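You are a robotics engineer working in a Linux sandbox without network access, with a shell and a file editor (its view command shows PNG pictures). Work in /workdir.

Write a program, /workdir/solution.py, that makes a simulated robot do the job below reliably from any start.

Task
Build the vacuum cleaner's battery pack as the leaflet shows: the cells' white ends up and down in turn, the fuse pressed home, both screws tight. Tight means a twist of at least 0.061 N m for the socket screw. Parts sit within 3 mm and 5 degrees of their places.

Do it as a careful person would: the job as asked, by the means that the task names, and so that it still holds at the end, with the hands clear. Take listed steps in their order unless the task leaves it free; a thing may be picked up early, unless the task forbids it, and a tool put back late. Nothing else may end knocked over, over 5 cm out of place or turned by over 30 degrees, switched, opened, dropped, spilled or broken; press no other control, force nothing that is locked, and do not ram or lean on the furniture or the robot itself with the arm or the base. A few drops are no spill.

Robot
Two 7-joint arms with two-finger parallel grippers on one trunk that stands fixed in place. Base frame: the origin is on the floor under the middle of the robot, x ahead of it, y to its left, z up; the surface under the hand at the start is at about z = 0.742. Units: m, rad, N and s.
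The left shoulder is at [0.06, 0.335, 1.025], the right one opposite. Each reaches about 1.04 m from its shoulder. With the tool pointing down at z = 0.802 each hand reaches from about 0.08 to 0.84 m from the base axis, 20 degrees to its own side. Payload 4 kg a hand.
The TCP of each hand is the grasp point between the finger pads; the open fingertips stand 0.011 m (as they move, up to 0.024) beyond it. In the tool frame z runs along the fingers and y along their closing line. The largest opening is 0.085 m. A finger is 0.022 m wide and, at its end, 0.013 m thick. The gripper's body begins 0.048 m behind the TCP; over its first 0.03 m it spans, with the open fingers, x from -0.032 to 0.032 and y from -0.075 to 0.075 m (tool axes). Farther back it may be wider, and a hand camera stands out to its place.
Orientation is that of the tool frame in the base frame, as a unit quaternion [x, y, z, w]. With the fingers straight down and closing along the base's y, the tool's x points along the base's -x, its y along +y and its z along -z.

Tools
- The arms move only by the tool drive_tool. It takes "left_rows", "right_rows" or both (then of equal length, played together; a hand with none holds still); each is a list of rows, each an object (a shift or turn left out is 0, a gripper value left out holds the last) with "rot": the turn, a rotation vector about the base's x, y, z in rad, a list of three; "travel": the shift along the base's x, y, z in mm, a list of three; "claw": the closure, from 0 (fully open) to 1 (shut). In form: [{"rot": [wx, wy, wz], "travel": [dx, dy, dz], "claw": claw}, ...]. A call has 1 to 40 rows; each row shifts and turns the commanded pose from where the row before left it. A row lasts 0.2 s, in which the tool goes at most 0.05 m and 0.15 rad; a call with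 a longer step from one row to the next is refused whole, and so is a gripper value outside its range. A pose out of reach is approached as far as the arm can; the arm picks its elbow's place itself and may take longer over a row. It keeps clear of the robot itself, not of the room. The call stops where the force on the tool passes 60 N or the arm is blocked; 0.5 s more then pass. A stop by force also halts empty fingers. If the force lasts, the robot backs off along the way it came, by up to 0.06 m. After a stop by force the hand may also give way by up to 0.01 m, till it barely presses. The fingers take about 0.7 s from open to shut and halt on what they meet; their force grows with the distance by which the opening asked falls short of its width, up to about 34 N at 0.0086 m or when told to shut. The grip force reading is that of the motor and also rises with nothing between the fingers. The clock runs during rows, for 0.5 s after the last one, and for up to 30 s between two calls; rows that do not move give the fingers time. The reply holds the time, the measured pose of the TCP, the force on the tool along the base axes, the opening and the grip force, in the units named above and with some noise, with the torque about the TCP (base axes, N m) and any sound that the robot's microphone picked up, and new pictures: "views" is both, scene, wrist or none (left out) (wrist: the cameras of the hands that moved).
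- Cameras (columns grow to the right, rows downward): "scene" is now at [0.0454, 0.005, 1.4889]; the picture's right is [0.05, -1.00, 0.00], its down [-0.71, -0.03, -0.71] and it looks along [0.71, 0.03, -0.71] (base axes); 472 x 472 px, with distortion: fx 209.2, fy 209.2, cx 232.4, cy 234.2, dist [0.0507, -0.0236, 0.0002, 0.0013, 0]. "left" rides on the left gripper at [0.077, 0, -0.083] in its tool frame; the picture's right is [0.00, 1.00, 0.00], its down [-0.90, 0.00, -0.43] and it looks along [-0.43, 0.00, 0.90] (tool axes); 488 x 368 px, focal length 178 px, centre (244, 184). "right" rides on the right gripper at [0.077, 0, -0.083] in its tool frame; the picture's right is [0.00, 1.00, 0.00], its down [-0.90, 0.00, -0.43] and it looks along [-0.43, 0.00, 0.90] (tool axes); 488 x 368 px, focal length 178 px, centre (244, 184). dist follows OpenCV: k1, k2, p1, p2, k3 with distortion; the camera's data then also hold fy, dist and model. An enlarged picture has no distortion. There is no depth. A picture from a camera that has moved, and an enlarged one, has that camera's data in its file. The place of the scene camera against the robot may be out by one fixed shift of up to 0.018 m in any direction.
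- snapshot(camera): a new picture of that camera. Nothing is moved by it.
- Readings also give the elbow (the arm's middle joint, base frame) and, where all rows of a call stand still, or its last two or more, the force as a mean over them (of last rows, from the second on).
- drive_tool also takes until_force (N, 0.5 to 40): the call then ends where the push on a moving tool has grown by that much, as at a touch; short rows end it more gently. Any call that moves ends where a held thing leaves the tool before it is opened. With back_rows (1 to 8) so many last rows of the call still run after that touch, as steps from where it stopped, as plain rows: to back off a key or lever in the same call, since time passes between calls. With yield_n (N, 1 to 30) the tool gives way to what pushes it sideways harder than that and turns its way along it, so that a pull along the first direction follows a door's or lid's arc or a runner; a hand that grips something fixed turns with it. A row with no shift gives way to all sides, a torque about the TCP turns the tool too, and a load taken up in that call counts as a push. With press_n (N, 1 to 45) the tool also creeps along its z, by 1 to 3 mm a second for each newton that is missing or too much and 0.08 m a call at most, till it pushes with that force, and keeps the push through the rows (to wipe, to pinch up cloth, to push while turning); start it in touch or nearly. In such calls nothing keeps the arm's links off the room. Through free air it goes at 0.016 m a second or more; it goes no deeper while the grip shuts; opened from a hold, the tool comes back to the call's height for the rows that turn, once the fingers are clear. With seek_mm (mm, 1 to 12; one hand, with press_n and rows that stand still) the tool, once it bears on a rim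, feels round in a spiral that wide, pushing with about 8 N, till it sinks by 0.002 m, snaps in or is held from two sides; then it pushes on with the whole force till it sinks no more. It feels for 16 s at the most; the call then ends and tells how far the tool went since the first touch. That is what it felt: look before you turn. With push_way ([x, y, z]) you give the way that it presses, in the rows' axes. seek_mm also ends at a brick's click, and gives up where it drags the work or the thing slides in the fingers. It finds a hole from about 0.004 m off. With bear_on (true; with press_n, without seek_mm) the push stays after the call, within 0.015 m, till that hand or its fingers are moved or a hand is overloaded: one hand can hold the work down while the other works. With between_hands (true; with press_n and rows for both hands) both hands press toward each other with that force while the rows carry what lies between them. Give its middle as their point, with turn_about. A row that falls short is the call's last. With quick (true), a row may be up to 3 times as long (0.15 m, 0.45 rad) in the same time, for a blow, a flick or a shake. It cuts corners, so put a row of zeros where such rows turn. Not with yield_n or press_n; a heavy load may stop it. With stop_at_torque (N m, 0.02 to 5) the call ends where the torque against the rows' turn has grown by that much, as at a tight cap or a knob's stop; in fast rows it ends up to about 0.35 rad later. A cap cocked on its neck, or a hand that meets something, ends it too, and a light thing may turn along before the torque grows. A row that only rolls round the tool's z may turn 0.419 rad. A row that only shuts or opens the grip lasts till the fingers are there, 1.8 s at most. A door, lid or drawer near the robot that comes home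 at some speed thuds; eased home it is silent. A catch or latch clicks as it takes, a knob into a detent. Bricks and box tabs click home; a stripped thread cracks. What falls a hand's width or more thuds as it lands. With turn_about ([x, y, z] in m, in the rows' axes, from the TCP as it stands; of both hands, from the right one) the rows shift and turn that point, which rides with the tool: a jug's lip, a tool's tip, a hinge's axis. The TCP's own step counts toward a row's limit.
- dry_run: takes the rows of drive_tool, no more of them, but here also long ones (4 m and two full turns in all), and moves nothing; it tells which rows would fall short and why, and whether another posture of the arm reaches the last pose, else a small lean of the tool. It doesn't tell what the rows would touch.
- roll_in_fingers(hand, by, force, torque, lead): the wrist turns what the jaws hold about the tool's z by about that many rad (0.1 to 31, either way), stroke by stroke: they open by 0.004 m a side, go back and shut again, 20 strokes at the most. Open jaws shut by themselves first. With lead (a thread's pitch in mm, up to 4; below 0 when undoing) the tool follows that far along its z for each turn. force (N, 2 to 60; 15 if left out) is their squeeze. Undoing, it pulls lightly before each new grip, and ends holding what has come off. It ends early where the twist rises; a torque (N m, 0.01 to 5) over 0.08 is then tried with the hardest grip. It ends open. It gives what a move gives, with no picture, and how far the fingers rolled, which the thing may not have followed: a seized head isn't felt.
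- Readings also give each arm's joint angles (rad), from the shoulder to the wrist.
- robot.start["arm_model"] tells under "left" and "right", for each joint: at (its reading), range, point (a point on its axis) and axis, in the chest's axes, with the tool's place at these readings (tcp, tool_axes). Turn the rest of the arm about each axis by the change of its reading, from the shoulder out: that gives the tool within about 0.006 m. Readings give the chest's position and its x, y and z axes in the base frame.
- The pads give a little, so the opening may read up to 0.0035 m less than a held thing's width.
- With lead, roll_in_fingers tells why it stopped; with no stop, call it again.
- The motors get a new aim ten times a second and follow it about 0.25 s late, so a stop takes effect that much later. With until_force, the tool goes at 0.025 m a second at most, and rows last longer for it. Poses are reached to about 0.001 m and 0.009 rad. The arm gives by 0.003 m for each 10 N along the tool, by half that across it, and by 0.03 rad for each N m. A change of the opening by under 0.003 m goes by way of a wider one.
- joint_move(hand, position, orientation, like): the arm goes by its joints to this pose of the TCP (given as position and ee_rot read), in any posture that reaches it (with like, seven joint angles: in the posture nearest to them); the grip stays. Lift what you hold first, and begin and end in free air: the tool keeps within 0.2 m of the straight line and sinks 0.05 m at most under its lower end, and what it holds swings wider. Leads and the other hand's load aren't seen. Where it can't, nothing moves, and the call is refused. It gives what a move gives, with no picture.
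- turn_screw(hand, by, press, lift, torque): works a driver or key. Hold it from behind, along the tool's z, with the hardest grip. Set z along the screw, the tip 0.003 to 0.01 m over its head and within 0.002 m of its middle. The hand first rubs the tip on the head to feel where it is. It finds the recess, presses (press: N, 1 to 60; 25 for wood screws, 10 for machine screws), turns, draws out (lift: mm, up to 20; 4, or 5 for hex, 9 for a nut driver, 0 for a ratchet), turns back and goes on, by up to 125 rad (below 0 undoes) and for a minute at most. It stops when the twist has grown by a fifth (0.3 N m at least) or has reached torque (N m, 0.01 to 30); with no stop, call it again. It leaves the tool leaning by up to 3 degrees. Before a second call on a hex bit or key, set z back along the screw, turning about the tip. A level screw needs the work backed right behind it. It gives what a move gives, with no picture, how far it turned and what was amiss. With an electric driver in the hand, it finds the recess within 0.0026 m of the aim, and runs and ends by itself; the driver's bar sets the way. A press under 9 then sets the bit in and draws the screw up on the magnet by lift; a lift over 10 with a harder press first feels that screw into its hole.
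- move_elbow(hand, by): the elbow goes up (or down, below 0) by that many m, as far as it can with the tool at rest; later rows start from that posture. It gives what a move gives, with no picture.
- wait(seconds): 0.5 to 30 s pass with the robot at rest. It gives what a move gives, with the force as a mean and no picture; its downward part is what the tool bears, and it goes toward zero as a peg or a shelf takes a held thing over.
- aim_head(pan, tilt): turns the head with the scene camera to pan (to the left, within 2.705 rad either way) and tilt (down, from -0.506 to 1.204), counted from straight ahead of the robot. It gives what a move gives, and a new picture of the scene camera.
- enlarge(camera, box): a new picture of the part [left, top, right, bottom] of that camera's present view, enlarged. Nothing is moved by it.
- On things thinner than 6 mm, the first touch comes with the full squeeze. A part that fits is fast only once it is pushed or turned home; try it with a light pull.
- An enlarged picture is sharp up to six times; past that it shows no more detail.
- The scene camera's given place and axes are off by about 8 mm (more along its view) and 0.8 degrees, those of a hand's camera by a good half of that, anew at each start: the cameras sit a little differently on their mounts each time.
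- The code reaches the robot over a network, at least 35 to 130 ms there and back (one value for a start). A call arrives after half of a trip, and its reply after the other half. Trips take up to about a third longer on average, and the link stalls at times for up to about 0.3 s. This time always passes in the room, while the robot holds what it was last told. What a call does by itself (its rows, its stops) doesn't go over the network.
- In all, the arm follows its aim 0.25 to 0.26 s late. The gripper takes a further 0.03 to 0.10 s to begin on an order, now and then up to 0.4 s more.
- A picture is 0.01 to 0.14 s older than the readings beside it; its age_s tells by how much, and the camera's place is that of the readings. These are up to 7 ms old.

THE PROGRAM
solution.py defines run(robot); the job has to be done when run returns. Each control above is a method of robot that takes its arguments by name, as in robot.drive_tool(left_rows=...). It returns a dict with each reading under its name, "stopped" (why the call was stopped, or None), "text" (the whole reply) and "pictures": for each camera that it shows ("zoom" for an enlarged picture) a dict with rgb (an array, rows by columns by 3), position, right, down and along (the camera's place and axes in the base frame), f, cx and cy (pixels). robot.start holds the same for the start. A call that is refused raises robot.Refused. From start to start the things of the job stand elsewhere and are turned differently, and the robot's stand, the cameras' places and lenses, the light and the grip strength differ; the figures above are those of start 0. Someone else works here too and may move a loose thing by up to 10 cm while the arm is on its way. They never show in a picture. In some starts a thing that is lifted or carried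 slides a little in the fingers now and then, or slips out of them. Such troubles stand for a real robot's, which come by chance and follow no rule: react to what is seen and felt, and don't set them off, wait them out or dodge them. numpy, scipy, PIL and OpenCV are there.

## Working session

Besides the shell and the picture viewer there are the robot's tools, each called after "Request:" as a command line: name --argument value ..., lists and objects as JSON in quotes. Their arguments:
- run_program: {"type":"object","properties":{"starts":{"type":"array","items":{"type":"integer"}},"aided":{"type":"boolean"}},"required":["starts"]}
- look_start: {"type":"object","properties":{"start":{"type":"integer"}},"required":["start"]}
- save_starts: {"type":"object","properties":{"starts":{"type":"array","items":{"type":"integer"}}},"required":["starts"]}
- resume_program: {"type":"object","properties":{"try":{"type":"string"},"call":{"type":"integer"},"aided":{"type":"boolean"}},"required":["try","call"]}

Start 0 reads:
time_s: 0.0
left_position: [0.4169, 0.1937, 1.1003]
left_ee_rot: [0.0, 1.0, 0.0, 0.0]
left_contact_force: [-0.4, 0.1, -0.4]
left_torque: [0.01, 0.03, 0.0]
left_width: 0.0854
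left_finger_force: 0.1
left_joint angles: [-0.075, 0.204, -0.55, 1.487, 0.106, 1.48, 2.667]
left_elbow: [0.1436, 0.346, 1.437]
right_position: [0.4936, -0.2277, 1.0611]
right_ee_rot: [0.0, 1.0, 0.0, 0.001]
right_contact_force: [-0.6, -0.7, 0.3]
right_torque: [-0.01, 0.0, -0.01]
right_width: 0.0852
right_finger_force: 0.0
right_joint angles: [-0.428, 0.543, -1.121, 1.388, 0.485, 1.504, 2.478]
right_elbow: [0.2494, -0.4254, 1.3872]
chest position: [-0.0, 0.0, 1.0249]
chest axes: [[1.0, 0.0004, 0.0], [-0.0004, 1.0, 0.0], [0.0, 0.0, 1.0]]
head pan, tilt: [0.049, 0.784]
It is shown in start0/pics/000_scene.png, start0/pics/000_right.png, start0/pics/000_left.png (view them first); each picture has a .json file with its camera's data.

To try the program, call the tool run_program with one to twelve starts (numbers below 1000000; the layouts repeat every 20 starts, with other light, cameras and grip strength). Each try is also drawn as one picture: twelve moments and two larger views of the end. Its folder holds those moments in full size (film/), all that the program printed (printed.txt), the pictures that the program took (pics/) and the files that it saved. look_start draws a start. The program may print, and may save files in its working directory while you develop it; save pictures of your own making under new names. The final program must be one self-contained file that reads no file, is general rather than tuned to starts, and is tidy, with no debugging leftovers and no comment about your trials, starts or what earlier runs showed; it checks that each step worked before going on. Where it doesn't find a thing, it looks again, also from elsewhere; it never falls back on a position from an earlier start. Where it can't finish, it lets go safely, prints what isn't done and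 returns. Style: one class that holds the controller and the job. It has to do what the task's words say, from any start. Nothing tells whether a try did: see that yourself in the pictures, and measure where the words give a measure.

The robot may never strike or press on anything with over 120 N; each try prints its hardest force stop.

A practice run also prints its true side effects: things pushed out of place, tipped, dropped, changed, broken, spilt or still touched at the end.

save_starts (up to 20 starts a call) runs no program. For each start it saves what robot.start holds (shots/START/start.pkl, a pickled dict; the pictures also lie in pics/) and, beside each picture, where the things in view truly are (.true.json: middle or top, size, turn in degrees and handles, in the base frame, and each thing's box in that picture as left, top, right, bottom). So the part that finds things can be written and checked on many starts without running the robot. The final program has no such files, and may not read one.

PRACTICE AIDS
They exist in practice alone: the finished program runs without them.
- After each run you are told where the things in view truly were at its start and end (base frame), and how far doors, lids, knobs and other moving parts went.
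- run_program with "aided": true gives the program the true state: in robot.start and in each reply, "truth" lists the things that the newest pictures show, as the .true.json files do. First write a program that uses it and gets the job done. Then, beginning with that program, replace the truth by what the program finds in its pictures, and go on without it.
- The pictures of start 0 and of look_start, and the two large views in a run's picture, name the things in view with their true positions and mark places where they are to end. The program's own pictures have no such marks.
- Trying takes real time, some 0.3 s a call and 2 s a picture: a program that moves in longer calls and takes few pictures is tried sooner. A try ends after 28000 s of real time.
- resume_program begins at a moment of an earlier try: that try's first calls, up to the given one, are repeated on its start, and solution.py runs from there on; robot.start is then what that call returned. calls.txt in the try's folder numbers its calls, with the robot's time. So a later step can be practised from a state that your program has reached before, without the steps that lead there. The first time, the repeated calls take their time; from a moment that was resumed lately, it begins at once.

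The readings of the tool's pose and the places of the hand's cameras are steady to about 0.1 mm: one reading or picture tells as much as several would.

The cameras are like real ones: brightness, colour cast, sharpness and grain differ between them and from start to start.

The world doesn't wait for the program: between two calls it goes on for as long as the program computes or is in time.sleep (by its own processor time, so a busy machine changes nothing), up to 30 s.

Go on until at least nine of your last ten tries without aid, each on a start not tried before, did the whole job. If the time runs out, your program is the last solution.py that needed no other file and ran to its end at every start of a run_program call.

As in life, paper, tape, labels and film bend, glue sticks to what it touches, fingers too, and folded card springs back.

```bash
cd /workdir && ls -laR . | head -50 && cat start0/pics/*.json; nproc; free -g; python3 -c "import cv2, numpy, scipy; print(cv2.__version__, numpy.__version__, scipy.__version__)"
```

```text
.:
total 16
drwxr-xr-x  4 agent agent 4096 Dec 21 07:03 .
drwxr-xr-x 22 root  root  4096 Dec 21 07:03 ..
drwxr-xr-x  2 agent agent 4096 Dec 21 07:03 pics
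drwxr-xr-x  3 agent agent 4096 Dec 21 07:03 start0

./pics:
total 8
drwxr-xr-x 2 agent agent 4096 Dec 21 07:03 .
drwxr-xr-x 4 agent agent 4096 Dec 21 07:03 ..

./start0:
total 12
drwxr-xr-x 3 agent agent 4096 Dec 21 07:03 .
drwxr-xr-x 4 agent agent 4096 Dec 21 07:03 ..
drwxr-xr-x 2 agent agent 4096 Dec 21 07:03 pics

./start0/pics:
total 788
drwxr-xr-x 2 agent agent   4096 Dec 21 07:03 .
drwxr-xr-x 3 agent agent   4096 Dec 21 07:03 ..
-rw-r--r-- 1 agent agent    192 Jan  1  1970 000_left.json
-rw-r--r-- 1 agent agent 238300 Jan  1  1970 000_left.png
-rw-r--r-- 1 agent agent    194 Jan  1  1970 000_right.json
-rw-r--r-- 1 agent agent 255711 Jan  1  1970 000_right.png
-rw-r--r-- 1 agent agent    275 Jan  1  1970 000_scene.json
-rw-r--r-- 1 agent agent 285309 Jan  1  1970 000_scene.png
{"position": [0.3398, 0.1937, 1.1838], "right": [-0.0005, 1.0, 0.0013], "down": [0.9029, 0.0, 0.4299], "along": [0.4299, 0.0014, -0.9029], "f": 178.5, "cx": 244.0, "cy": 184.0, "age_s": 0.035}{"position": [0.4162, -0.2275, 1.1441], "right": [0.0001, 1.0, 0.0019], "down": [0.9024, -0.0008, 0.431], "along": [0.431, 0.0017, -0.9024], "f": 178.5, "cx": 244.0, "cy": 184.0, "age_s": 0.046}{"position": [0.0454, 0.005, 1.4889], "right": [0.0491, -0.9988, 0.0], "down": [-0.7052, -0.0347, -0.7081], "along": [0.7073, 0.0348, -0.7061], "f": 209.2, "cx": 232.4, "cy": 234.2, "fy": 209.2, "dist": [0.0507, -0.0236, 0.0002, 0.0013, 0], "model": "radial", "age_s": 0.032}2
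               total        used        free      shared  buff/cache   available
Mem:               3           0           3           0           0           3
Swap:              0           0           0
4.12.0 2.3.5 1.16.1
```

View /workdir/start0/pics/000_scene.png

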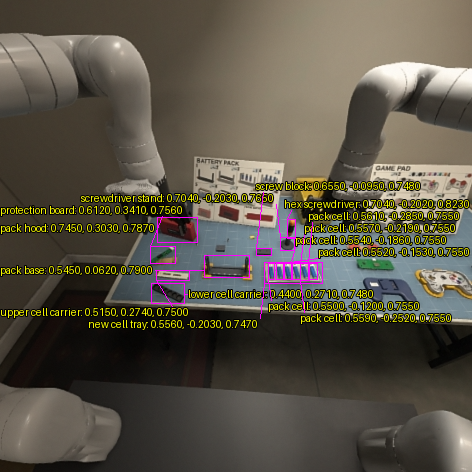

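View /workdir/start0/pics/000_right.png

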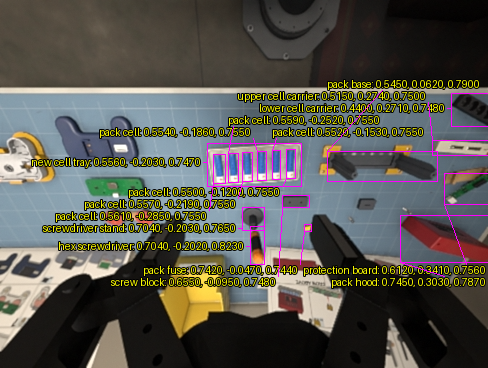

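View /workdir/start0/pics/000_left.png

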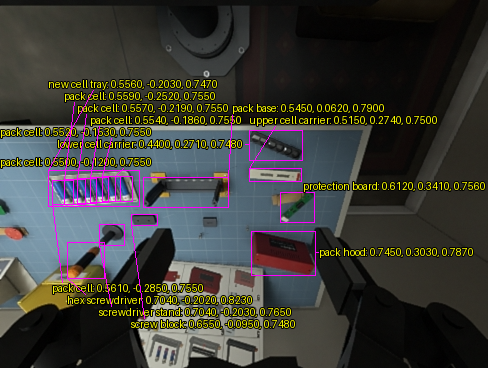

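Request:
save_starts --starts '[0,1,2,3,4,5,6,7,8,9,10,11,12,13,14,15,16,17,18,19]'

```text
shots/0: start.pkl, pics/000_scene.true.json, pics/000_right.true.json, pics/000_left.true.json
shots/1: start.pkl, pics/000_scene.true.json, pics/000_right.true.json, pics/000_left.true.json
shots/2: start.pkl, pics/000_scene.true.json, pics/000_right.true.json, pics/000_left.true.json
shots/3: start.pkl, pics/000_scene.true.json, pics/000_right.true.json, pics/000_left.true.json
shots/4: start.pkl, pics/000_scene.true.json, pics/000_right.true.json, pics/000_left.true.json
shots/5: start.pkl, pics/000_scene.true.json, pics/000_right.true.json, pics/000_left.true.json
shots/6: start.pkl, pics/000_scene.true.json, pics/000_right.true.json, pics/000_left.true.json
shots/7: start.pkl, pics/000_scene.true.json, pics/000_right.true.json, pics/000_left.true.json
shots/8: start.pkl, pics/000_scene.true.json, pics/000_right.true.json, pics/000_left.true.json
shots/9: start.pkl, pics/000_scene.true.json, pics/000_right.true.json, pics/000_left.true.json
shots/10: start.pkl, pics/000_scene.true.json, pics/000_right.true.json, pics/000_left.true.json
shots/11: start.pkl, pics/000_scene.true.json, pics/000_right.true.json, pics/000_left.true.json
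shots/12: start.pkl, pics/000_scene.true.json, pics/000_right.true.json, pics/000_left.true.json
shots/13: start.pkl, pics/000_scene.true.json, pics/000_right.true.json, pics/000_left.true.json
shots/14: start.pkl, pics/000_scene.true.json, pics/000_right.true.json, pics/000_left.true.json
shots/15: start.pkl, pics/000_scene.true.json, pics/000_right.true.json, pics/000_left.true.json
shots/16: start.pkl, pics/000_scene.true.json, pics/000_right.true.json, pics/000_left.true.json
shots/17: start.pkl, pics/000_scene.true.json, pics/000_right.true.json, pics/000_left.true.json
shots/18: start.pkl, pics/000_scene.true.json, pics/000_right.true.json, pics/000_left.true.json
shots/19: start.pkl, pics/000_scene.true.json, pics/000_right.true.json, pics/000_left.true.json
```

Request:
look_start --start 1

```text
time_s: 0.0
left_position: [0.4155, 0.1966, 1.0896]
left_ee_rot: [0.0, 1.0, 0.0, 0.0]
left_contact_force: [0.0, -0.3, 0.1]
left_torque: [-0.01, 0.05, 0.03]
left_width: 0.085
left_finger_force: 0.0
left_joint angles: [-0.161, 0.215, -0.649, 1.522, 0.131, 1.449, 2.649]
left_elbow: [0.1458, 0.3484, 1.4329]
right_position: [0.4447, -0.1171, 1.0565]
right_ee_rot: [0.0, 1.0, 0.0, 0.0]
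right_contact_force: [0.1, -0.2, -0.3]
right_torque: [0.02, -0.01, 0.02]
right_width: 0.0854
right_finger_force: 0.1
right_joint angles: [0.063, 0.387, -0.654, 1.426, 0.236, 1.407, 2.421]
right_elbow: [0.2147, -0.3278, 1.4157]
chest position: [-0.0002, 0.0001, 1.0248]
chest axes: [[1.0, 0.0, 0.0], [0.0, 1.0, 0.0], [0.0, 0.0, 1.0]]
head pan, tilt: [0.017, 1.03]
pictures: runs/002_start1/pics/000_scene.png, runs/002_start1/pics/000_right.png, runs/002_start1/pics/000_left.png
```

```bash
cd /workdir && python3 -c "
import pickle, json
s=pickle.load(open('shots/0/start.pkl','rb'))
for k,v in s.items():
    if k=='pictures':
        for c,p in v.items(): print(c,{a:(b if a!='rgb' else b.shape) for a,b in p.items()})
    else: print(k, v)
"; for c in scene left right; do echo; echo $c; cat shots/0/pics/000_$c.true.json; done
```

```text
stopped None
text time_s: 0.0
left_position: [0.4169, 0.1937, 1.1003]
left_ee_rot: [0.0, 1.0, 0.0, 0.0]
left_contact_force: [-0.4, 0.1, -0.4]
left_torque: [0.01, 0.03, 0.0]
left_width: 0.0854
left_finger_force: 0.1
left_joint angles: [-0.075, 0.204, -0.55, 1.487, 0.106, 1.48, 2.667]
left_elbow: [0.1436, 0.346, 1.437]
right_position: [0.4936, -0.2277, 1.0611]
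right_ee_rot: [0.0, 1.0, 0.0, 0.001]
right_contact_force: [-0.6, -0.7, 0.3]
right_torque: [-0.01, 0.0, -0.01]
right_width: 0.0852
right_finger_force: 0.0
right_joint angles: [-0.428, 0.543, -1.121, 1.388, 0.485, 1.504, 2.478]
right_elbow: [0.2494, -0.4254, 1.3872]
chest position: [-0.0, 0.0, 1.0249]
chest axes: [[1.0, 0.0004, 0.0], [-0.0004, 1.0, 0.0], [0.0, 0.0, 1.0]]
head pan, tilt: [0.049, 0.784]
time_s 0.0
left_position [0.4169, 0.1937, 1.1003]
left_ee_rot [0.0, 1.0, 0.0, 0.0]
left_contact_force [-0.4, 0.1, -0.4]
left_torque [0.01, 0.03, 0.0]
left_width 0.0854
left_finger_force 0.1
left_joint angles [-0.075, 0.204, -0.55, 1.487, 0.106, 1.48, 2.667]
left_elbow [0.1436, 0.346, 1.437]
right_position [0.4936, -0.2277, 1.0611]
right_ee_rot [0.0, 1.0, 0.0, 0.001]
right_contact_force [-0.6, -0.7, 0.3]
right_torque [-0.01, 0.0, -0.01]
right_width 0.0852
right_finger_force 0.0
right_joint angles [-0.428, 0.543, -1.121, 1.388, 0.485, 1.504, 2.478]
right_elbow [0.2494, -0.4254, 1.3872]
chest position [-0.0, 0.0, 1.0249]
chest axes [[1.0, 0.0004, 0.0], [-0.0004, 1.0, 0.0], [0.0, 0.0, 1.0]]
head pan, tilt [0.049, 0.784]
scene {'position': array([0.0454, 0.005 , 1.4889]), 'right': array([ 0.0491, -0.9988,  0.    ]), 'down': array([-0.7052, -0.0347, -0.7081]), 'along': array([ 0.7073,  0.0348, -0.7061]), 'f': 209.2, 'cx': 232.4, 'cy': 234.2, 'fy': 209.2, 'dist': array([ 0.0507, -0.0236,  0.0002,  0.0013,  0.    ]), 'model': 'radial', 'age_s': 0.032, 'rgb': (472, 472, 3)}
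right {'position': array([ 0.4162, -0.2275,  1.1441]), 'right': array([1.0e-04, 1.0e+00, 1.9e-03]), 'down': array([ 9.024e-01, -8.000e-04,  4.310e-01]), 'along': array([ 0.431 ,  0.0017, -0.9024]), 'f': 178.5, 'cx': 244.0, 'cy': 184.0, 'age_s': 0.046, 'rgb': (368, 488, 3)}
left {'position': array([0.3398, 0.1937, 1.1838]), 'right': array([-5.0e-04,  1.0e+00,  1.3e-03]), 'down': array([0.9029, 0.    , 0.4299]), 'along': array([ 0.4299,  0.0014, -0.9029]), 'f': 178.5, 'cx': 244.0, 'cy': 184.0, 'age_s': 0.035, 'rgb': (368, 488, 3)}
arm_model {'left': {'at': [-0.07505, 0.20473, -0.54891, 1.48667, 0.10681, 1.48021, 2.66686], 'range': [[-3.05433, 3.05433], [-2.19911, 2.19911], [-3.05433, 3.05433], [0.03491, 2.53073], [-3.05433, 3.05433], [-2.04204, 2.04204], [-3.05433, 3.05433]], 'point': [[0.06, 0.33, -0.1284], [0.0596, 0.3354, 0.0], [0.1018, 0.3449, 0.206], [0.1416, 0.3425, 0.4127], [0.3234, 0.242, 0.3945], [0.4172, 0.1936, 0.3849], [0.4171, 0.1935, 0.2174]], 'axis': [[0.0, 0.0, -1.0], [-0.0749, 0.9972, 0.0], [0.2027, 0.0152, 0.9791], [0.4456, 0.8889, -0.1061], [0.886, -0.4549, -0.0905], [0.4567, 0.8896, 0.0], [0.0001, 0.0, -1.0]], 'slides': [False, False, False, False, False, False, False], 'tcp': [0.4171, 0.1935, 0.0754], 'tool_axes': [[-1.0, -0.0005, -0.0001], [-0.0005, 1.0, 0.0], [0.0001, 0.0, -1.0]]}, 'right': {'at': [-0.42761, 0.5428, -1.12068, 1.38754, 0.48503, 1.50412, 2.47767], 'range': [[-3.05433, 3.05433], [-2.19911, 2.19911], [-3.05433, 3.05433], [0.03491, 2.53073], [-3.05433, 3.05433], [-2.04204, 2.04204], [-3.05433, 3.05433]], 'point': [[0.06, -0.33, -0.1284], [0.0578, -0.3349, 0.0], [0.154, -0.3858, 0.1801], [0.2496, -0.4263, 0.3632], [0.4101, -0.2936, 0.3527], [0.4933, -0.2283, 0.3458], [0.4934, -0.2281, 0.1783]], 'axis': [[0.0, 0.0, 1.0], [0.4147, 0.91, 0.0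], [-0.47, 0.2142, -0.8563], [-0.5211, 0.7157, 0.4651], [-0.7861, -0.6146, 0.0649], [-0.6159, 0.7878, -0.0002], [-0.0014, -0.0009, 1.0]], 'slides': [False, False, False, False, False, False, False], 'tcp': [0.4936, -0.2279, 0.0363], 'tool_axes': [[-1.0, 0.0004, -0.0014], [0.0004, 1.0, 0.0009], [0.0014, 0.0009, -1.0]]}}

scene
{"time_s": 0.0, "things": [{"name": "lower cell carrier", "centre": [0.44, 0.271, 0.748], "size": [0.13, 0.025, 0.013], "yaw": -112.0, "tilt": 0, "foot_top_z": [0.742, 0.755], "box": [151, 283, 184, 303]}, {"name": "pack cell", "centre": [0.55, -0.12, 0.755], "size": [0.018, 0.018, 0.065], "yaw": -86.0, "tilt": 90, "foot_top_z": [0.746, 0.764], "box": [268, 263, 274, 279]}, {"name": "pack cell", "centre": [0.552, -0.153, 0.755], "size": [0.018, 0.018, 0.065], "yaw": -86.0, "tilt": 90, "foot_top_z": [0.746, 0.764], "box": [276, 263, 283, 279]}, {"name": "pack cell", "centre": [0.554, -0.186, 0.755], "size": [0.018, 0.018, 0.065], "yaw": -86.0, "tilt": 90, "foot_top_z": [0.746, 0.764], "box": [284, 263, 291, 279]}, {"name": "pack cell", "centre": [0.557, -0.219, 0.755], "size": [0.018, 0.018, 0.065], "yaw": -86.0, "tilt": 90, "foot_top_z": [0.746, 0.764], "box": [292, 263, 300, 279]}, {"name": "pack cell", "centre": [0.559, -0.252, 0.755], "size": [0.018, 0.018, 0.065], "yaw": -86.0, "tilt": 90, "foot_top_z": [0.746, 0.764], "box": [300, 263, 309, 280]}, {"name": "pack cell", "centre": [0.561, -0.285, 0.755], "size": [0.018, 0.018, 0.065], "yaw": -86.0, "tilt": 90, "foot_top_z": [0.746, 0.764], "box": [308, 263, 317, 279]}, {"name": "upper cell carrier", "centre": [0.515, 0.274, 0.75], "size": [0.13, 0.025, 0.017], "yaw": -94.0, "tilt": 0, "foot_top_z": [0.742, 0.759], "box": [156, 270, 189, 280]}, {"name": "protection board", "centre": [0.612, 0.341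, 0.756], "size": [0.112, 0.024, 0.01], "yaw": -34.0, "tilt": 9, "foot_top_z": [0.742, 0.769], "box": [150, 246, 175, 263]}, {"name": "pack hood", "centre": [0.745, 0.303, 0.787], "size": [0.17, 0.04, 0.089], "yaw": 74.0, "tilt": 0, "foot_top_z": [0.742, 0.831], "box": [157, 217, 197, 242]}, {"name": "pack fuse", "centre": [0.742, -0.047, 0.744], "size": [0.019, 0.005, 0.018], "yaw": 105.0, "tilt": 90, "foot_top_z": [0.742, 0.747]}, {"name": "hex screwdriver", "centre": [0.704, -0.202, 0.823], "size": [0.025, 0.025, 0.145], "yaw": -101.0, "tilt": 1, "foot_top_z": [0.75, 0.895], "box": [287, 219, 295, 238]}, {"name": "new cell tray", "centre": [0.556, -0.203, 0.747], "size": [0.212, 0.09, 0.01], "yaw": -86.0, "tilt": 0, "foot_top_z": [0.742, 0.752], "box": [264, 262, 322, 283]}, {"name": "screwdriver stand", "centre": [0.704, -0.203, 0.765], "size": [0.058, 0.058, 0.046], "yaw": -101.0, "tilt": 0, "foot_top_z": [0.742, 0.788], "box": [280, 237, 294, 250]}, {"name": "screw block", "centre": [0.655, -0.095, 0.748], "size": [0.064, 0.03, 0.012], "yaw": -90.0, "tilt": 0, "foot_top_z": [0.742, 0.754], "box": [256, 248, 271, 255]}, {"name": "pack base", "centre": [0.545, 0.062, 0.79], "size": [0.183, 0.04, 0.097], "yaw": -90.0, "tilt": 0, "foot_top_z": [0.742, 0.839], "box": [204, 255, 249, 277]}]}
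left
{"time_s": 0.0, "things": [{"name": "lower cell carrier", "centre": [0.44, 0.271, 0.748], "size": [0.13, 0.025, 0.013], "yaw": -112.0, "tilt": 0, "foot_top_z": [0.742, 0.755], "box": [249, 130, 302, 160]}, {"name": "pack cell", "centre": [0.55, -0.12, 0.755], "size": [0.018, 0.018, 0.065], "yaw": -86.0, "tilt": 90, "foot_top_z": [0.746, 0.764], "box": [115, 176, 132, 201]}, {"name": "pack cell", "centre": [0.552, -0.153, 0.755], "size": [0.018, 0.018, 0.065], "yaw": -86.0, "tilt": 90, "foot_top_z": [0.746, 0.764], "box": [102, 176, 120, 201]}, {"name": "pack cell", "centre": [0.554, -0.186, 0.755], "size": [0.018, 0.018, 0.065], "yaw": -86.0, "tilt": 90, "foot_top_z": [0.746, 0.764], "box": [90, 177, 108, 202]}, {"name": "pack cell", "centre": [0.557, -0.219, 0.755], "size": [0.018, 0.018, 0.065], "yaw": -86.0, "tilt": 90, "foot_top_z": [0.746, 0.764], "box": [77, 178, 96, 203]}, {"name": "pack cell", "centre": [0.559, -0.252, 0.755], "size": [0.018, 0.018, 0.065], "yaw": -86.0, "tilt": 90, "foot_top_z": [0.746, 0.764], "box": [64, 179, 85, 204]}, {"name": "pack cell", "centre": [0.561, -0.285, 0.755], "size": [0.018, 0.018, 0.065], "yaw": -86.0, "tilt": 90, "foot_top_z": [0.746, 0.764], "box": [52, 180, 73, 204]}, {"name": "upper cell carrier", "centre": [0.515, 0.274, 0.75], "size": [0.13, 0.025, 0.017], "yaw": -94.0, "tilt": 0, "foot_top_z": [0.742, 0.759], "box": [249, 168, 301, 181]}, {"name": "protection board", "centre": [0.612, 0.341, 0.756], "size": [0.112, 0.024, 0.01], "yaw": -34.0, "tilt": 9, "foot_top_z": [0.742, 0.769], "box": [280, 192, 314, 222]}, {"name": "pack hood", "centre": [0.745, 0.303, 0.787], "size": [0.17, 0.04, 0.089], "yaw": 74.0, "tilt": 0, "foot_top_z": [0.742, 0.831], "box": [251, 231, 315, 275]}, {"name": "pack fuse", "centre": [0.742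, -0.047, 0.744], "size": [0.019, 0.005, 0.018], "yaw": 105.0, "tilt": 90, "foot_top_z": [0.742, 0.747]}, {"name": "hex screwdriver", "centre": [0.704, -0.202, 0.823], "size": [0.025, 0.025, 0.145], "yaw": -101.0, "tilt": 1, "foot_top_z": [0.75, 0.895], "box": [67, 242, 104, 278]}, {"name": "new cell tray", "centre": [0.556, -0.203, 0.747], "size": [0.212, 0.09, 0.01], "yaw": -86.0, "tilt": 0, "foot_top_z": [0.742, 0.752], "box": [48, 170, 139, 206]}, {"name": "screwdriver stand", "centre": [0.704, -0.203, 0.765], "size": [0.058, 0.058, 0.046], "yaw": -101.0, "tilt": 0, "foot_top_z": [0.742, 0.788], "box": [99, 224, 124, 245]}, {"name": "screw block", "centre": [0.655, -0.095, 0.748], "size": [0.064, 0.03, 0.012], "yaw": -90.0, "tilt": 0, "foot_top_z": [0.742, 0.754], "box": [131, 214, 157, 225]}, {"name": "pack base", "centre": [0.545, 0.062, 0.79], "size": [0.183, 0.04, 0.097], "yaw": -90.0, "tilt": 0, "foot_top_z": [0.742, 0.839], "box": [143, 177, 228, 207]}]}
right
{"time_s": 0.0, "things": [{"name": "lower cell carrier", "centre": [0.44, 0.271, 0.748], "size": [0.13, 0.025, 0.013], "yaw": -112.0, "tilt": 0, "foot_top_z": [0.742, 0.755], "box": [451, 93, 488, 126]}, {"name": "pack cell", "centre": [0.55, -0.12, 0.755], "size": [0.018, 0.018, 0.065], "yaw": -86.0, "tilt": 90, "foot_top_z": [0.746, 0.764], "box": [286, 149, 295, 178]}, {"name": "pack cell", "centre": [0.552, -0.153, 0.755], "size": [0.018, 0.018, 0.065], "yaw": -86.0, "tilt": 90, "foot_top_z": [0.746, 0.764], "box": [272, 150, 280, 179]}, {"name": "pack cell", "centre": [0.554, -0.186, 0.755], "size": [0.018, 0.018, 0.065], "yaw": -86.0, "tilt": 90, "foot_top_z": [0.746, 0.764], "box": [257, 151, 266, 180]}, {"name": "pack cell", "centre": [0.557, -0.219, 0.755], "size": [0.018, 0.018, 0.065], "yaw":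 -86.0, "tilt": 90, "foot_top_z": [0.746, 0.764], "box": [242, 152, 252, 181]}, {"name": "pack cell", "centre": [0.559, -0.252, 0.755], "size": [0.018, 0.018, 0.065], "yaw": -86.0, "tilt": 90, "foot_top_z": [0.746, 0.764], "box": [228, 153, 238, 182]}, {"name": "pack cell", "centre": [0.561, -0.285, 0.755], "size": [0.018, 0.018, 0.065], "yaw": -86.0, "tilt": 90, "foot_top_z": [0.746, 0.764], "box": [213, 154, 225, 183]}, {"name": "upper cell carrier", "centre": [0.515, 0.274, 0.75], "size": [0.13, 0.025, 0.017], "yaw": -94.0, "tilt": 0, "foot_top_z": [0.742, 0.759], "box": [432, 140, 488, 155]}, {"name": "protection board", "centre": [0.612, 0.341, 0.756], "size": [0.112, 0.024, 0.01], "yaw": -34.0, "tilt": 9, "foot_top_z": [0.742, 0.769], "box": [444, 173, 488, 204]}, {"name": "pack hood", "centre": [0.745, 0.303, 0.787], "size": [0.17, 0.04, 0.089], "yaw": 74.0, "tilt": 0, "foot_top_z": [0.742, 0.831], "box": [400, 215, 488, 262]}, {"name": "pack fuse", "centre": [0.742, -0.047, 0.744], "size": [0.019, 0.005, 0.018], "yaw": 105.0, "tilt": 90, "foot_top_z": [0.742, 0.747], "box": [304, 224, 311, 231]}, {"name": "hex screwdriver", "centre": [0.704, -0.202, 0.823], "size": [0.025, 0.025, 0.145], "yaw": -101.0, "tilt": 1, "foot_top_z": [0.75, 0.895], "box": [250, 226, 264, 264]}, {"name": "new cell tray", "centre": [0.556, -0.203, 0.747], "size": [0.212, 0.09, 0.01], "yaw": -86.0, "tilt": 0, "foot_top_z": [0.742, 0.752], "box": [207, 143, 301, 186]}, {"name": "screwdriver stand", "centre": [0.704, -0.203, 0.765], "size": [0.058, 0.058, 0.046], "yaw": -101.0, "tilt": 0, "foot_top_z": [0.742, 0.788], "box": [242, 207, 264, 230]}, {"name": "screw block", "centre": [0.655, -0.095, 0.748], "size": [0.064, 0.03, 0.012], "yaw": -90.0, "tilt": 0, "foot_top_z": [0.742, 0.754], "box":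 [282, 195, 309, 207]}, {"name": "pack base", "centre": [0.545, 0.062, 0.79], "size": [0.183, 0.04, 0.097], "yaw": -90.0, "tilt": 0, "foot_top_z": [0.742, 0.839], "box": [327, 151, 437, 181]}]}
```

View /workdir/runs/002_start1/pics/000_scene.png

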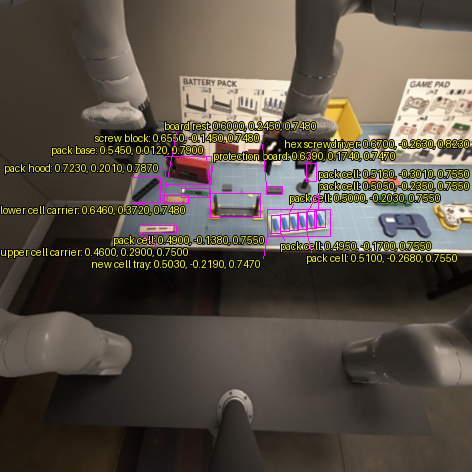

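```bash
cd /workdir && cat > solution.py <<'EOF'
import numpy as np
def run(robot):
    r=robot.enlarge(camera='scene',box=[190,150,290,235])
    print(r['text']); print({k:(v if k!='rgb' else v.shape) for k,v in r['pictures']['zoom'].items()})
    for b in ([190,150,240,195],[235,155,285,200],[190,185,240,230],[235,190,285,235],[140,210,230,310],[195,230,275,290],[250,210,330,290]):
        robot.enlarge(camera='scene',box=b)
    for b in ([140,160,240,235],[235,120,325,230],[235,215,325,285],[40,160,160,240]):
        robot.enlarge(camera='left',box=b)
    for b in ([200,130,310,200],[230,185,330,270],[320,135,440,215]):
        r=robot.enlarge(camera='right',box=b)
    print(r['text']); print({k:(v if k!='rgb' else v.shape) for k,v in r['pictures']['zoom'].items()})
EOF
python3 - <<'EOF'
import json,glob
for s in range(20):
    d={}
    for c in ('scene','left','right'):
        for t in json.load(open(f'/workdir/shots/{s}/pics/000_{c}.true.json'))['things']:
            d[(t['name'],tuple(t['centre']))]=t
    print('---',s)
    for k,t in sorted(d.items()):
        if t['name']=='pack cell': continue
        print('  ',t['name'].ljust(20),t['centre'],t['size'],t['yaw'],t['tilt'],t['foot_top_z'], {a:b for a,b in t.items() if a not in('name','centre','size','yaw','tilt','foot_top_z','box')} or '')
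EOF
```

```text
--- 0
   hex screwdriver      [0.704, -0.202, 0.823] [0.025, 0.025, 0.145] -101.0 1 [0.75, 0.895] 
   lower cell carrier   [0.44, 0.271, 0.748] [0.13, 0.025, 0.013] -112.0 0 [0.742, 0.755] 
   new cell tray        [0.556, -0.203, 0.747] [0.212, 0.09, 0.01] -86.0 0 [0.742, 0.752] 
   pack base            [0.545, 0.062, 0.79] [0.183, 0.04, 0.097] -90.0 0 [0.742, 0.839] 
   pack fuse            [0.742, -0.047, 0.744] [0.019, 0.005, 0.018] 105.0 90 [0.742, 0.747] 
   pack hood            [0.745, 0.303, 0.787] [0.17, 0.04, 0.089] 74.0 0 [0.742, 0.831] 
   protection board     [0.612, 0.341, 0.756] [0.112, 0.024, 0.01] -34.0 9 [0.742, 0.769] 
   screw block          [0.655, -0.095, 0.748] [0.064, 0.03, 0.012] -90.0 0 [0.742, 0.754] 
   screwdriver stand    [0.704, -0.203, 0.765] [0.058, 0.058, 0.046] -101.0 0 [0.742, 0.788] 
   upper cell carrier   [0.515, 0.274, 0.75] [0.13, 0.025, 0.017] -94.0 0 [0.742, 0.759] 
--- 1
   board rest           [0.6, 0.245, 0.748] [0.09, 0.03, 0.012] -90.0 0 [0.742, 0.754] 
   hex screwdriver      [0.67, -0.263, 0.823] [0.025, 0.025, 0.145] -78.0 1 [0.75, 0.895] 
   lower cell carrier   [0.646, 0.372, 0.748] [0.13, 0.025, 0.013] -33.0 0 [0.742, 0.755] 
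   new cell tray        [0.503, -0.219, 0.747] [0.212, 0.09, 0.01] -81.0 0 [0.742, 0.752] 
   pack base            [0.545, 0.012, 0.79] [0.183, 0.04, 0.097] -90.0 0 [0.742, 0.839] 
   pack fuse            [0.63, -0.052, 0.744] [0.019, 0.005, 0.018] -121.0 90 [0.742, 0.747] 
   pack hood            [0.723, 0.201, 0.787] [0.17, 0.04, 0.089] 78.0 0 [0.742, 0.831] 
   protection board     [0.639, 0.174, 0.747] [0.112, 0.024, 0.01] 84.0 0 [0.742, 0.752] 
   screw block          [0.655, -0.145, 0.748] [0.064, 0.03, 0.012] -90.0 0 [0.742, 0.754] 
   upper cell carrier   [0.46, 0.29, 0.75] [0.13, 0.025, 0.017] 94.0 0 [0.742, 0.759] 
--- 2
   hex screwdriver      [0.639, -0.142, 0.823] [0.025, 0.025, 0.145] -78.0 1 [0.75, 0.895] 
   lower cell carrier   [0.356, -0.003, 0.748] [0.13, 0.025, 0.013] -47.0 0 [0.742, 0.755] 
   new cell tray        [0.37, -0.233, 0.747] [0.212, 0.09, 0.01] -96.0 0 [0.742, 0.752] 
   pack base            [0.445, 0.012, 0.79] [0.183, 0.04, 0.097] -90.0 0 [0.742, 0.839] 
   pack fuse            [0.585, 0.346, 0.744] [0.019, 0.005, 0.018] -95.0 90 [0.742, 0.747] 
   pack hood            [0.579, 0.196, 0.787] [0.17, 0.04, 0.089] -72.0 0 [0.742, 0.831] 
   protection board     [0.582, -0.042, 0.747] [0.112, 0.024, 0.01] 137.0 0 [0.742, 0.752] 
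   screw block          [0.555, -0.145, 0.748] [0.064, 0.03, 0.012] -90.0 0 [0.742, 0.754] 
   socket screw         [0.49, 0.031, 0.752] [0.008, 0.008, 0.021] 172.0 0 [0.742, 0.763] 
   upper cell carrier   [0.352, 0.144, 0.75] [0.13, 0.025, 0.017] -108.0 0 [0.742, 0.759] 
--- 3
   board rest           [0.5, 0.345, 0.748] [0.09, 0.03, 0.012] -90.0 0 [0.742, 0.754] 
   fuse block           [0.565, 0.145, 0.747] [0.04, 0.03, 0.011] -90.0 0 [0.742, 0.753] 
   lower cell carrier   [0.394, 0.405, 0.748] [0.13, 0.025, 0.013] -131.0 0 [0.742, 0.755] 
   pack base            [0.445, 0.112, 0.79] [0.183, 0.04, 0.097] -90.0 0 [0.742, 0.839] 
   pack fuse            [0.66, 0.137, 0.744] [0.019, 0.005, 0.018] -127.0 90 [0.742, 0.747] 
   pack hood            [0.559, 0.437, 0.787] [0.17, 0.04, 0.089] 95.0 0 [0.742, 0.831] 
   protection board     [0.382, 0.286, 0.747] [0.112, 0.024, 0.01] 10.0 0 [0.742, 0.752] 
   socket screw         [0.546, 0.092, 0.752] [0.008, 0.008, 0.021] -80.0 0 [0.742, 0.763] 
   socket screw         [0.606, 0.008, 0.752] [0.008, 0.008, 0.021] -33.0 0 [0.742, 0.763] 
   upper cell carrier   [0.374, 0.108, 0.75] [0.13, 0.025, 0.017] 83.0 0 [0.742, 0.759] 
--- 4
   hex screwdriver      [0.564, -0.214, 0.823] [0.025, 0.025, 0.145] -95.0 1 [0.75, 0.895] 
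   lower cell carrier   [0.299, 0.193, 0.748] [0.13, 0.025, 0.013] -101.0 0 [0.742, 0.755] 
   new cell tray        [0.352, -0.211, 0.747] [0.212, 0.09, 0.01] -70.0 0 [0.742, 0.752] 
   pack fuse            [0.333, 0.043, 0.744] [0.019, 0.005, 0.018] -84.0 90 [0.742, 0.747] 
   pack hood            [0.564, 0.307, 0.787] [0.17, 0.04, 0.089] -98.0 0 [0.742, 0.831] 
   protection board     [0.557, 0.109, 0.758] [0.112, 0.024, 0.01] -122.0 18 [0.742, 0.774] 
   screw block          [0.505, -0.095, 0.748] [0.064, 0.03, 0.012] -90.0 0 [0.742, 0.754] 
   screwdriver stand    [0.564, -0.215, 0.765] [0.058, 0.058, 0.046] -95.0 0 [0.742, 0.788] 
   socket screw         [0.494, 0.065, 0.752] [0.008, 0.008, 0.021] -63.0 0 [0.742, 0.763] 
   upper cell carrier   [0.358, 0.242, 0.75] [0.13, 0.025, 0.017] -93.0 0 [0.742, 0.759] 
--- 5
   fuse block           [0.515, 0.045, 0.747] [0.04, 0.03, 0.011] -90.0 0 [0.742, 0.753] 
   hex screwdriver      [0.558, -0.253, 0.823] [0.025, 0.025, 0.145] -99.0 1 [0.75, 0.895] 
   lower cell carrier   [0.311, 0.131, 0.748] [0.13, 0.025, 0.013] -114.0 0 [0.742, 0.755] 
   pack base            [0.395, 0.012, 0.79] [0.183, 0.04, 0.097] -90.0 0 [0.742, 0.839] 
   pack fuse            [0.458, 0.107, 0.744] [0.019, 0.005, 0.018] -99.0 90 [0.742, 0.747] 
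   pack hood            [0.525, 0.222, 0.787] [0.17, 0.04, 0.089] 96.0 0 [0.742, 0.831] 
   protection board     [0.404, 0.184, 0.747] [0.112, 0.024, 0.01] 164.0 0 [0.742, 0.752] 
   screwdriver stand    [0.558, -0.255, 0.765] [0.058, 0.058, 0.046] -99.0 0 [0.742, 0.788] 
   socket screw         [0.276, -0.287, 0.752] [0.008, 0.008, 0.021] -158.0 0 [0.742, 0.763] 
   upper cell carrier   [0.341, 0.288, 0.75] [0.13, 0.025, 0.017] -46.0 0 [0.742, 0.759] 
--- 6
   board rest           [0.5, 0.395, 0.748] [0.09, 0.03, 0.012] -90.0 0 [0.742, 0.754] 
   hex screwdriver      [0.546, -0.119, 0.823] [0.025, 0.025, 0.145] -67.0 1 [0.75, 0.895] 
   lower cell carrier   [0.346, 0.356, 0.748] [0.13, 0.025, 0.013] -99.0 0 [0.742, 0.755] 
   new cell tray        [0.433, -0.117, 0.747] [0.212, 0.09, 0.01] -96.0 0 [0.742, 0.752] 
   pack fuse            [0.648, 0.263, 0.744] [0.019, 0.005, 0.018] 6.0 90 [0.742, 0.747] 
   pack hood            [0.625, 0.387, 0.787] [0.17, 0.04, 0.089] 87.0 0 [0.742, 0.831] 
   protection board     [0.386, 0.382, 0.746] [0.112, 0.024, 0.01] 81.0 179 [0.74, 0.752] 
   socket screw         [0.348, 0.006, 0.752] [0.008, 0.008, 0.021] -60.0 0 [0.742, 0.763] 
   socket screw         [0.374, 0.238, 0.752] [0.008, 0.008, 0.021] -106.0 0 [0.742, 0.763] 
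   upper cell carrier   [0.512, 0.249, 0.75] [0.13, 0.025, 0.017] -100.0 0 [0.742, 0.759] 
--- 7
   board rest           [0.5, 0.345, 0.748] [0.09, 0.03, 0.012] -90.0 0 [0.742, 0.754] 
   fuse block           [0.565, 0.145, 0.747] [0.04, 0.03, 0.011] -90.0 0 [0.742, 0.753] 
   hex screwdriver      [0.552, -0.139, 0.823] [0.025, 0.025, 0.145] -69.0 1 [0.75, 0.895] 
   lower cell carrier   [0.366, 0.386, 0.748] [0.13, 0.025, 0.013] -70.0 0 [0.742, 0.755] 
   pack base            [0.445, 0.112, 0.79] [0.183, 0.04, 0.097] -90.0 0 [0.742, 0.839] 
   pack fuse            [0.539, 0.423, 0.744] [0.019, 0.005, 0.018] -161.0 90 [0.742, 0.747] 
   pack hood            [0.625, 0.35, 0.787] [0.17, 0.04, 0.089] 91.0 0 [0.742, 0.831] 
   protection board     [0.36, 0.238, 0.747] [0.112, 0.024, 0.01] -61.0 0 [0.742, 0.752] 
   socket screw         [0.495, -0.116, 0.752] [0.008, 0.008, 0.021] -2.0 0 [0.742, 0.763] 
   upper cell carrier   [0.448, 0.306, 0.75] [0.13, 0.025, 0.017] -93.0 0 [0.742, 0.759] 
--- 8
   board rest           [0.55, 0.295, 0.748] [0.09, 0.03, 0.012] -90.0 0 [0.742, 0.754] 
   fuse block           [0.615, 0.095, 0.747] [0.04, 0.03, 0.011] -90.0 0 [0.742, 0.753] 
   lower cell carrier   [0.393, 0.296, 0.748] [0.13, 0.025, 0.013] -91.0 0 [0.742, 0.755] 
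   pack base            [0.495, 0.062, 0.79] [0.183, 0.04, 0.097] -90.0 0 [0.742, 0.839] 
   pack fuse            [0.676, 0.189, 0.744] [0.019, 0.005, 0.018] 62.0 90 [0.742, 0.747] 
   pack hood            [0.643, 0.309, 0.787] [0.17, 0.04, 0.089] -81.0 0 [0.742, 0.831] 
   protection board     [0.501, 0.288, 0.747] [0.112, 0.024, 0.01] 96.0 0 [0.742, 0.752] 
   socket screw         [0.392, -0.083, 0.752] [0.008, 0.008, 0.021] 54.0 0 [0.742, 0.763] 
   socket screw         [0.432, -0.076, 0.752] [0.008, 0.008, 0.021] 46.0 0 [0.742, 0.763] 
   upper cell carrier   [0.402, 0.028, 0.75] [0.13, 0.025, 0.017] -116.0 0 [0.742, 0.759] 
--- 9
   board rest           [0.6, 0.345, 0.748] [0.09, 0.03, 0.012] -90.0 0 [0.742, 0.754] 
   hex screwdriver      [0.662, -0.129, 0.823] [0.025, 0.025, 0.145] -85.0 1 [0.75, 0.895] 
   lower cell carrier   [0.495, 0.419, 0.748] [0.13, 0.025, 0.013] 112.0 0 [0.742, 0.755] 
   new cell tray        [0.534, -0.174, 0.747] [0.212, 0.09, 0.01] -105.0 0 [0.742, 0.752] 
   pack base            [0.545, 0.112, 0.79] [0.183, 0.04, 0.097] -90.0 0 [0.742, 0.839] 
   pack fuse            [0.742, 0.032, 0.744] [0.019, 0.005, 0.018] -54.0 90 [0.742, 0.747] 
   pack hood            [0.468, 0.136, 0.787] [0.17, 0.04, 0.089] -81.0 0 [0.742, 0.831] 
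   protection board     [0.699, 0.355, 0.747] [0.112, 0.024, 0.01] -33.0 0 [0.742, 0.752] 
   screwdriver stand    [0.663, -0.13, 0.765] [0.058, 0.058, 0.046] -85.0 0 [0.742, 0.788] 
   upper cell carrier   [0.612, 0.193, 0.75] [0.13, 0.025, 0.017] 94.0 0 [0.742, 0.759] 
--- 10
   hex screwdriver      [0.531, -0.251, 0.823] [0.025, 0.025, 0.145] -92.0 1 [0.75, 0.895] 
   lower cell carrier   [0.609, 0.147, 0.748] [0.13, 0.025, 0.013] 78.0 0 [0.742, 0.755] 
   new cell tray        [0.405, -0.266, 0.747] [0.212, 0.09, 0.01] -85.0 0 [0.742, 0.752] 
   pack fuse            [0.569, -0.146, 0.744] [0.019, 0.005, 0.018] -149.0 90 [0.742, 0.747] 
   pack hood            [0.527, 0.184, 0.787] [0.17, 0.04, 0.089] 88.0 0 [0.742, 0.831] 
   protection board     [0.352, 0.181, 0.747] [0.112, 0.024, 0.01] -177.0 0 [0.742, 0.752] 
   screwdriver stand    [0.532, -0.252, 0.765] [0.058, 0.058, 0.046] -92.0 0 [0.742, 0.788] 
   socket screw         [0.317, -0.136, 0.752] [0.008, 0.008, 0.021] -81.0 0 [0.742, 0.763] 
   socket screw         [0.498, -0.038, 0.752] [0.008, 0.008, 0.021] -46.0 0 [0.742, 0.763] 
   upper cell carrier   [0.292, 0.035, 0.75] [0.13, 0.025, 0.017] -59.0 0 [0.742, 0.759] 
--- 11
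   board rest           [0.45, 0.345, 0.748] [0.09, 0.03, 0.012] -90.0 0 [0.742, 0.754] 
   hex screwdriver      [0.514, -0.141, 0.823] [0.025, 0.025, 0.145] -109.0 1 [0.75, 0.895] 
   lower cell carrier   [0.312, 0.375, 0.748] [0.13, 0.025, 0.013] 78.0 0 [0.742, 0.755] 
   new cell tray        [0.332, -0.18, 0.747] [0.212, 0.09, 0.01] -78.0 0 [0.742, 0.752] 
   pack fuse            [0.466, 0.152, 0.744] [0.019, 0.005, 0.018] 33.0 90 [0.742, 0.747] 
   pack hood            [0.551, 0.411, 0.787] [0.17, 0.04, 0.089] -117.0 0 [0.742, 0.831] 
   protection board     [0.325, 0.399, 0.76] [0.112, 0.024, 0.01] 58.0 0 [0.755, 0.765] 
   screwdriver stand    [0.514, -0.143, 0.765] [0.058, 0.058, 0.046] -109.0 0 [0.742, 0.788] 
   socket screw         [0.42, -0.159, 0.752] [0.008, 0.008, 0.021] -69.0 0 [0.742, 0.763] 
   upper cell carrier   [0.31, 0.19, 0.75] [0.13, 0.025, 0.017] 84.0 0 [0.742, 0.759] 
--- 12
   hex screwdriver      [0.631, -0.188, 0.823] [0.025, 0.025, 0.145] -75.0 1 [0.75, 0.895] 
   lower cell carrier   [0.667, 0.314, 0.748] [0.13, 0.025, 0.013] -102.0 0 [0.742, 0.755] 
   pack fuse            [0.506, 0.099, 0.744] [0.019, 0.005, 0.018] 164.0 90 [0.742, 0.747] 
   pack hood            [0.567, 0.329, 0.787] [0.17, 0.04, 0.089] -102.0 0 [0.742, 0.831] 
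   protection board     [0.673, 0.027, 0.747] [0.112, 0.024, 0.01] -92.0 0 [0.742, 0.752] 
   screw block          [0.555, -0.095, 0.748] [0.064, 0.03, 0.012] -90.0 0 [0.742, 0.754] 
   screwdriver stand    [0.632, -0.189, 0.765] [0.058, 0.058, 0.046] -75.0 0 [0.742, 0.788] 
   socket screw         [0.345, -0.049, 0.752] [0.008, 0.008, 0.021] -171.0 0 [0.742, 0.763] 
   socket screw         [0.382, 0.048, 0.752] [0.008, 0.008, 0.021] 78.0 0 [0.742, 0.763] 
   upper cell carrier   [0.369, 0.379, 0.75] [0.13, 0.025, 0.017] -64.0 0 [0.742, 0.759] 
--- 13
   fuse block           [0.465, 0.045, 0.747] [0.04, 0.03, 0.011] -90.0 0 [0.742, 0.753] 
   hex screwdriver      [0.467, -0.256, 0.823] [0.025, 0.025, 0.145] -89.0 1 [0.75, 0.895] 
   lower cell carrier   [0.308, 0.238, 0.748] [0.13, 0.025, 0.013] 59.0 0 [0.742, 0.755] 
   pack fuse            [0.549, -0.007, 0.744] [0.019, 0.005, 0.018] 145.0 90 [0.742, 0.747] 
   pack hood            [0.464, 0.239, 0.787] [0.17, 0.04, 0.089] -86.0 0 [0.742, 0.831] 
   protection board     [0.317, 0.197, 0.756] [0.112, 0.024, 0.01] 33.0 15 [0.742, 0.77] 
   screwdriver stand    [0.468, -0.258, 0.765] [0.058, 0.058, 0.046] -89.0 0 [0.742, 0.788] 
   socket screw         [0.29, 0.008, 0.752] [0.008, 0.008, 0.021] 24.0 0 [0.742, 0.763] 
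   socket screw         [0.396, 0.002, 0.752] [0.008, 0.008, 0.021] -93.0 0 [0.742, 0.763] 
   upper cell carrier   [0.55, 0.202, 0.75] [0.13, 0.025, 0.017] 103.0 0 [0.742, 0.759] 
--- 14
   board rest           [0.55, 0.295, 0.748] [0.09, 0.03, 0.012] -90.0 0 [0.742, 0.754] 
   hex screwdriver      [0.697, -0.096, 0.823] [0.025, 0.025, 0.145] -55.0 1 [0.75, 0.895] 
   lower cell carrier   [0.42, 0.346, 0.748] [0.13, 0.025, 0.013] 77.0 0 [0.742, 0.755] 
   new cell tray        [0.453, -0.241, 0.747] [0.212, 0.09, 0.01] -101.0 0 [0.742, 0.752] 
   pack base            [0.495, 0.062, 0.79] [0.183, 0.04, 0.097] -90.0 0 [0.742, 0.839] 
   pack fuse            [0.679, 0.114, 0.744] [0.019, 0.005, 0.018] 85.0 90 [0.742, 0.747] 
   pack hood            [0.72, 0.255, 0.787] [0.17, 0.04, 0.089] -75.0 0 [0.742, 0.831] 
   protection board     [0.621, 0.05, 0.747] [0.112, 0.024, 0.01] -164.0 0 [0.742, 0.752] 
   screw block          [0.605, -0.095, 0.748] [0.064, 0.03, 0.012] -90.0 0 [0.742, 0.754] 
   upper cell carrier   [0.483, 0.276, 0.75] [0.13, 0.025, 0.017] -87.0 0 [0.742, 0.759] 
--- 15
   board rest           [0.55, 0.195, 0.748] [0.09, 0.03, 0.012] -90.0 0 [0.742, 0.754] 
   fuse block           [0.615, -0.005, 0.747] [0.04, 0.03, 0.011] -90.0 0 [0.742, 0.753] 
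   hex screwdriver      [0.601, -0.299, 0.823] [0.025, 0.025, 0.145] -110.0 1 [0.75, 0.895] 
   lower cell carrier   [0.417, 0.164, 0.748] [0.13, 0.025, 0.013] -96.0 0 [0.742, 0.755] 
   pack base            [0.495, -0.038, 0.79] [0.183, 0.04, 0.097] -90.0 0 [0.742, 0.839] 
   pack fuse            [0.511, -0.18, 0.744] [0.019, 0.005, 0.018] -80.0 90 [0.742, 0.747] 
   pack hood            [0.631, 0.266, 0.787] [0.17, 0.04, 0.089] -90.0 0 [0.742, 0.831] 
   protection board     [0.415, 0.07, 0.755] [0.112, 0.024, 0.01] -74.0 9 [0.742, 0.769] 
   socket screw         [0.407, -0.073, 0.752] [0.008, 0.008, 0.021] 102.0 0 [0.742, 0.763] 
   upper cell carrier   [0.504, 0.208, 0.75] [0.13, 0.025, 0.017] -91.0 0 [0.742, 0.759] 
--- 16
   board rest           [0.5, 0.395, 0.748] [0.09, 0.03, 0.012] -90.0 0 [0.742, 0.754] 
   hex screwdriver      [0.579, -0.098, 0.823] [0.025, 0.025, 0.145] -76.0 1 [0.75, 0.895] 
   lower cell carrier   [0.414, 0.485, 0.748] [0.13, 0.025, 0.013] -3.0 0 [0.742, 0.755] 
   new cell tray        [0.45, -0.11, 0.747] [0.212, 0.09, 0.01] -86.0 0 [0.742, 0.752] 
   pack base            [0.445, 0.162, 0.79] [0.183, 0.04, 0.097] -90.0 0 [0.742, 0.839] 
   pack fuse            [0.597, 0.124, 0.744] [0.019, 0.005, 0.018] 113.0 90 [0.742, 0.747] 
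   pack hood            [0.543, 0.303, 0.787] [0.17, 0.04, 0.089] 5.0 0 [0.742, 0.831] 
   protection board     [0.385, 0.378, 0.747] [0.112, 0.024, 0.01] -20.0 0 [0.742, 0.752] 
   screwdriver stand    [0.58, -0.099, 0.765] [0.058, 0.058, 0.046] -76.0 0 [0.742, 0.788] 
   upper cell carrier   [0.364, 0.178, 0.75] [0.13, 0.025, 0.017] -68.0 0 [0.742, 0.759] 
--- 17
   hex screwdriver      [0.539, -0.229, 0.823] [0.025, 0.025, 0.145] -70.0 1 [0.75, 0.895] 
   lower cell carrier   [0.307, 0.09, 0.748] [0.13, 0.025, 0.013] -46.0 0 [0.742, 0.755] 
   new cell tray        [0.391, -0.282, 0.747] [0.212, 0.09, 0.01] -76.0 0 [0.742, 0.752] 
   pack fuse            [0.287, 0.2, 0.744] [0.019, 0.005, 0.018] 103.0 90 [0.742, 0.747] 
   pack hood            [0.568, 0.276, 0.787] [0.17, 0.04, 0.089] 115.0 0 [0.742, 0.831] 
   protection board     [0.58, 0.046, 0.747] [0.112, 0.024, 0.01] 89.0 0 [0.742, 0.752] 
   screw block          [0.505, -0.145, 0.748] [0.064, 0.03, 0.012] -90.0 0 [0.742, 0.754] 
   screwdriver stand    [0.54, -0.23, 0.765] [0.058, 0.058, 0.046] -70.0 0 [0.742, 0.788] 
   socket screw         [0.304, -0.016, 0.752] [0.008, 0.008, 0.021] -173.0 0 [0.742, 0.763] 
   upper cell carrier   [0.343, 0.313, 0.75] [0.13, 0.025, 0.017] 174.0 0 [0.742, 0.759] 
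--- 18
   hex screwdriver      [0.607, -0.199, 0.823] [0.025, 0.025, 0.145] -87.0 1 [0.75, 0.895] 
   lower cell carrier   [0.549, 0.329, 0.748] [0.13, 0.025, 0.013] -103.0 0 [0.742, 0.755] 
   pack fuse            [0.384, 0.028, 0.744] [0.019, 0.005, 0.018] 82.0 90 [0.742, 0.747] 
   pack hood            [0.649, 0.382, 0.787] [0.17, 0.04, 0.089] -66.0 0 [0.742, 0.831] 
   protection board     [0.57, 0.205, 0.747] [0.112, 0.024, 0.01] 122.0 0 [0.742, 0.752] 
   screw block          [0.555, -0.095, 0.748] [0.064, 0.03, 0.012] -90.0 0 [0.742, 0.754] 
   screwdriver stand    [0.608, -0.201, 0.765] [0.058, 0.058, 0.046] -87.0 0 [0.742, 0.788] 
   socket screw         [0.331, 0.073, 0.752] [0.008, 0.008, 0.021] -152.0 0 [0.742, 0.763] 
   socket screw         [0.538, -0.208, 0.752] [0.008, 0.008, 0.021] 137.0 0 [0.742, 0.763] 
   upper cell carrier   [0.374, 0.257, 0.75] [0.13, 0.025, 0.017] -121.0 0 [0.742, 0.759] 
--- 19
   board rest           [0.55, 0.345, 0.748] [0.09, 0.03, 0.012] -90.0 0 [0.742, 0.754] 
   fuse block           [0.615, 0.145, 0.747] [0.04, 0.03, 0.011] -90.0 0 [0.742, 0.753] 
   lower cell carrier   [0.417, 0.39, 0.748] [0.13, 0.025, 0.013] 86.0 0 [0.742, 0.755] 
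   pack base            [0.495, 0.112, 0.79] [0.183, 0.04, 0.097] -90.0 0 [0.742, 0.839] 
   pack fuse            [0.687, 0.131, 0.744] [0.019, 0.005, 0.018] 74.0 90 [0.742, 0.747] 
   pack hood            [0.668, 0.288, 0.787] [0.17, 0.04, 0.089] -109.0 0 [0.742, 0.831] 
   protection board     [0.575, 0.119, 0.754] [0.112, 0.024, 0.01] 52.0 9 [0.742, 0.766] 
   socket screw         [0.418, 0.09, 0.752] [0.008, 0.008, 0.021] 72.0 0 [0.742, 0.763] 
   socket screw         [0.426, 0.062, 0.752] [0.008, 0.008, 0.021] -151.0 0 [0.742, 0.763] 
   upper cell carrier   [0.485, 0.333, 0.75] [0.13, 0.025, 0.017] -76.0 0 [0.742, 0.759] 
```

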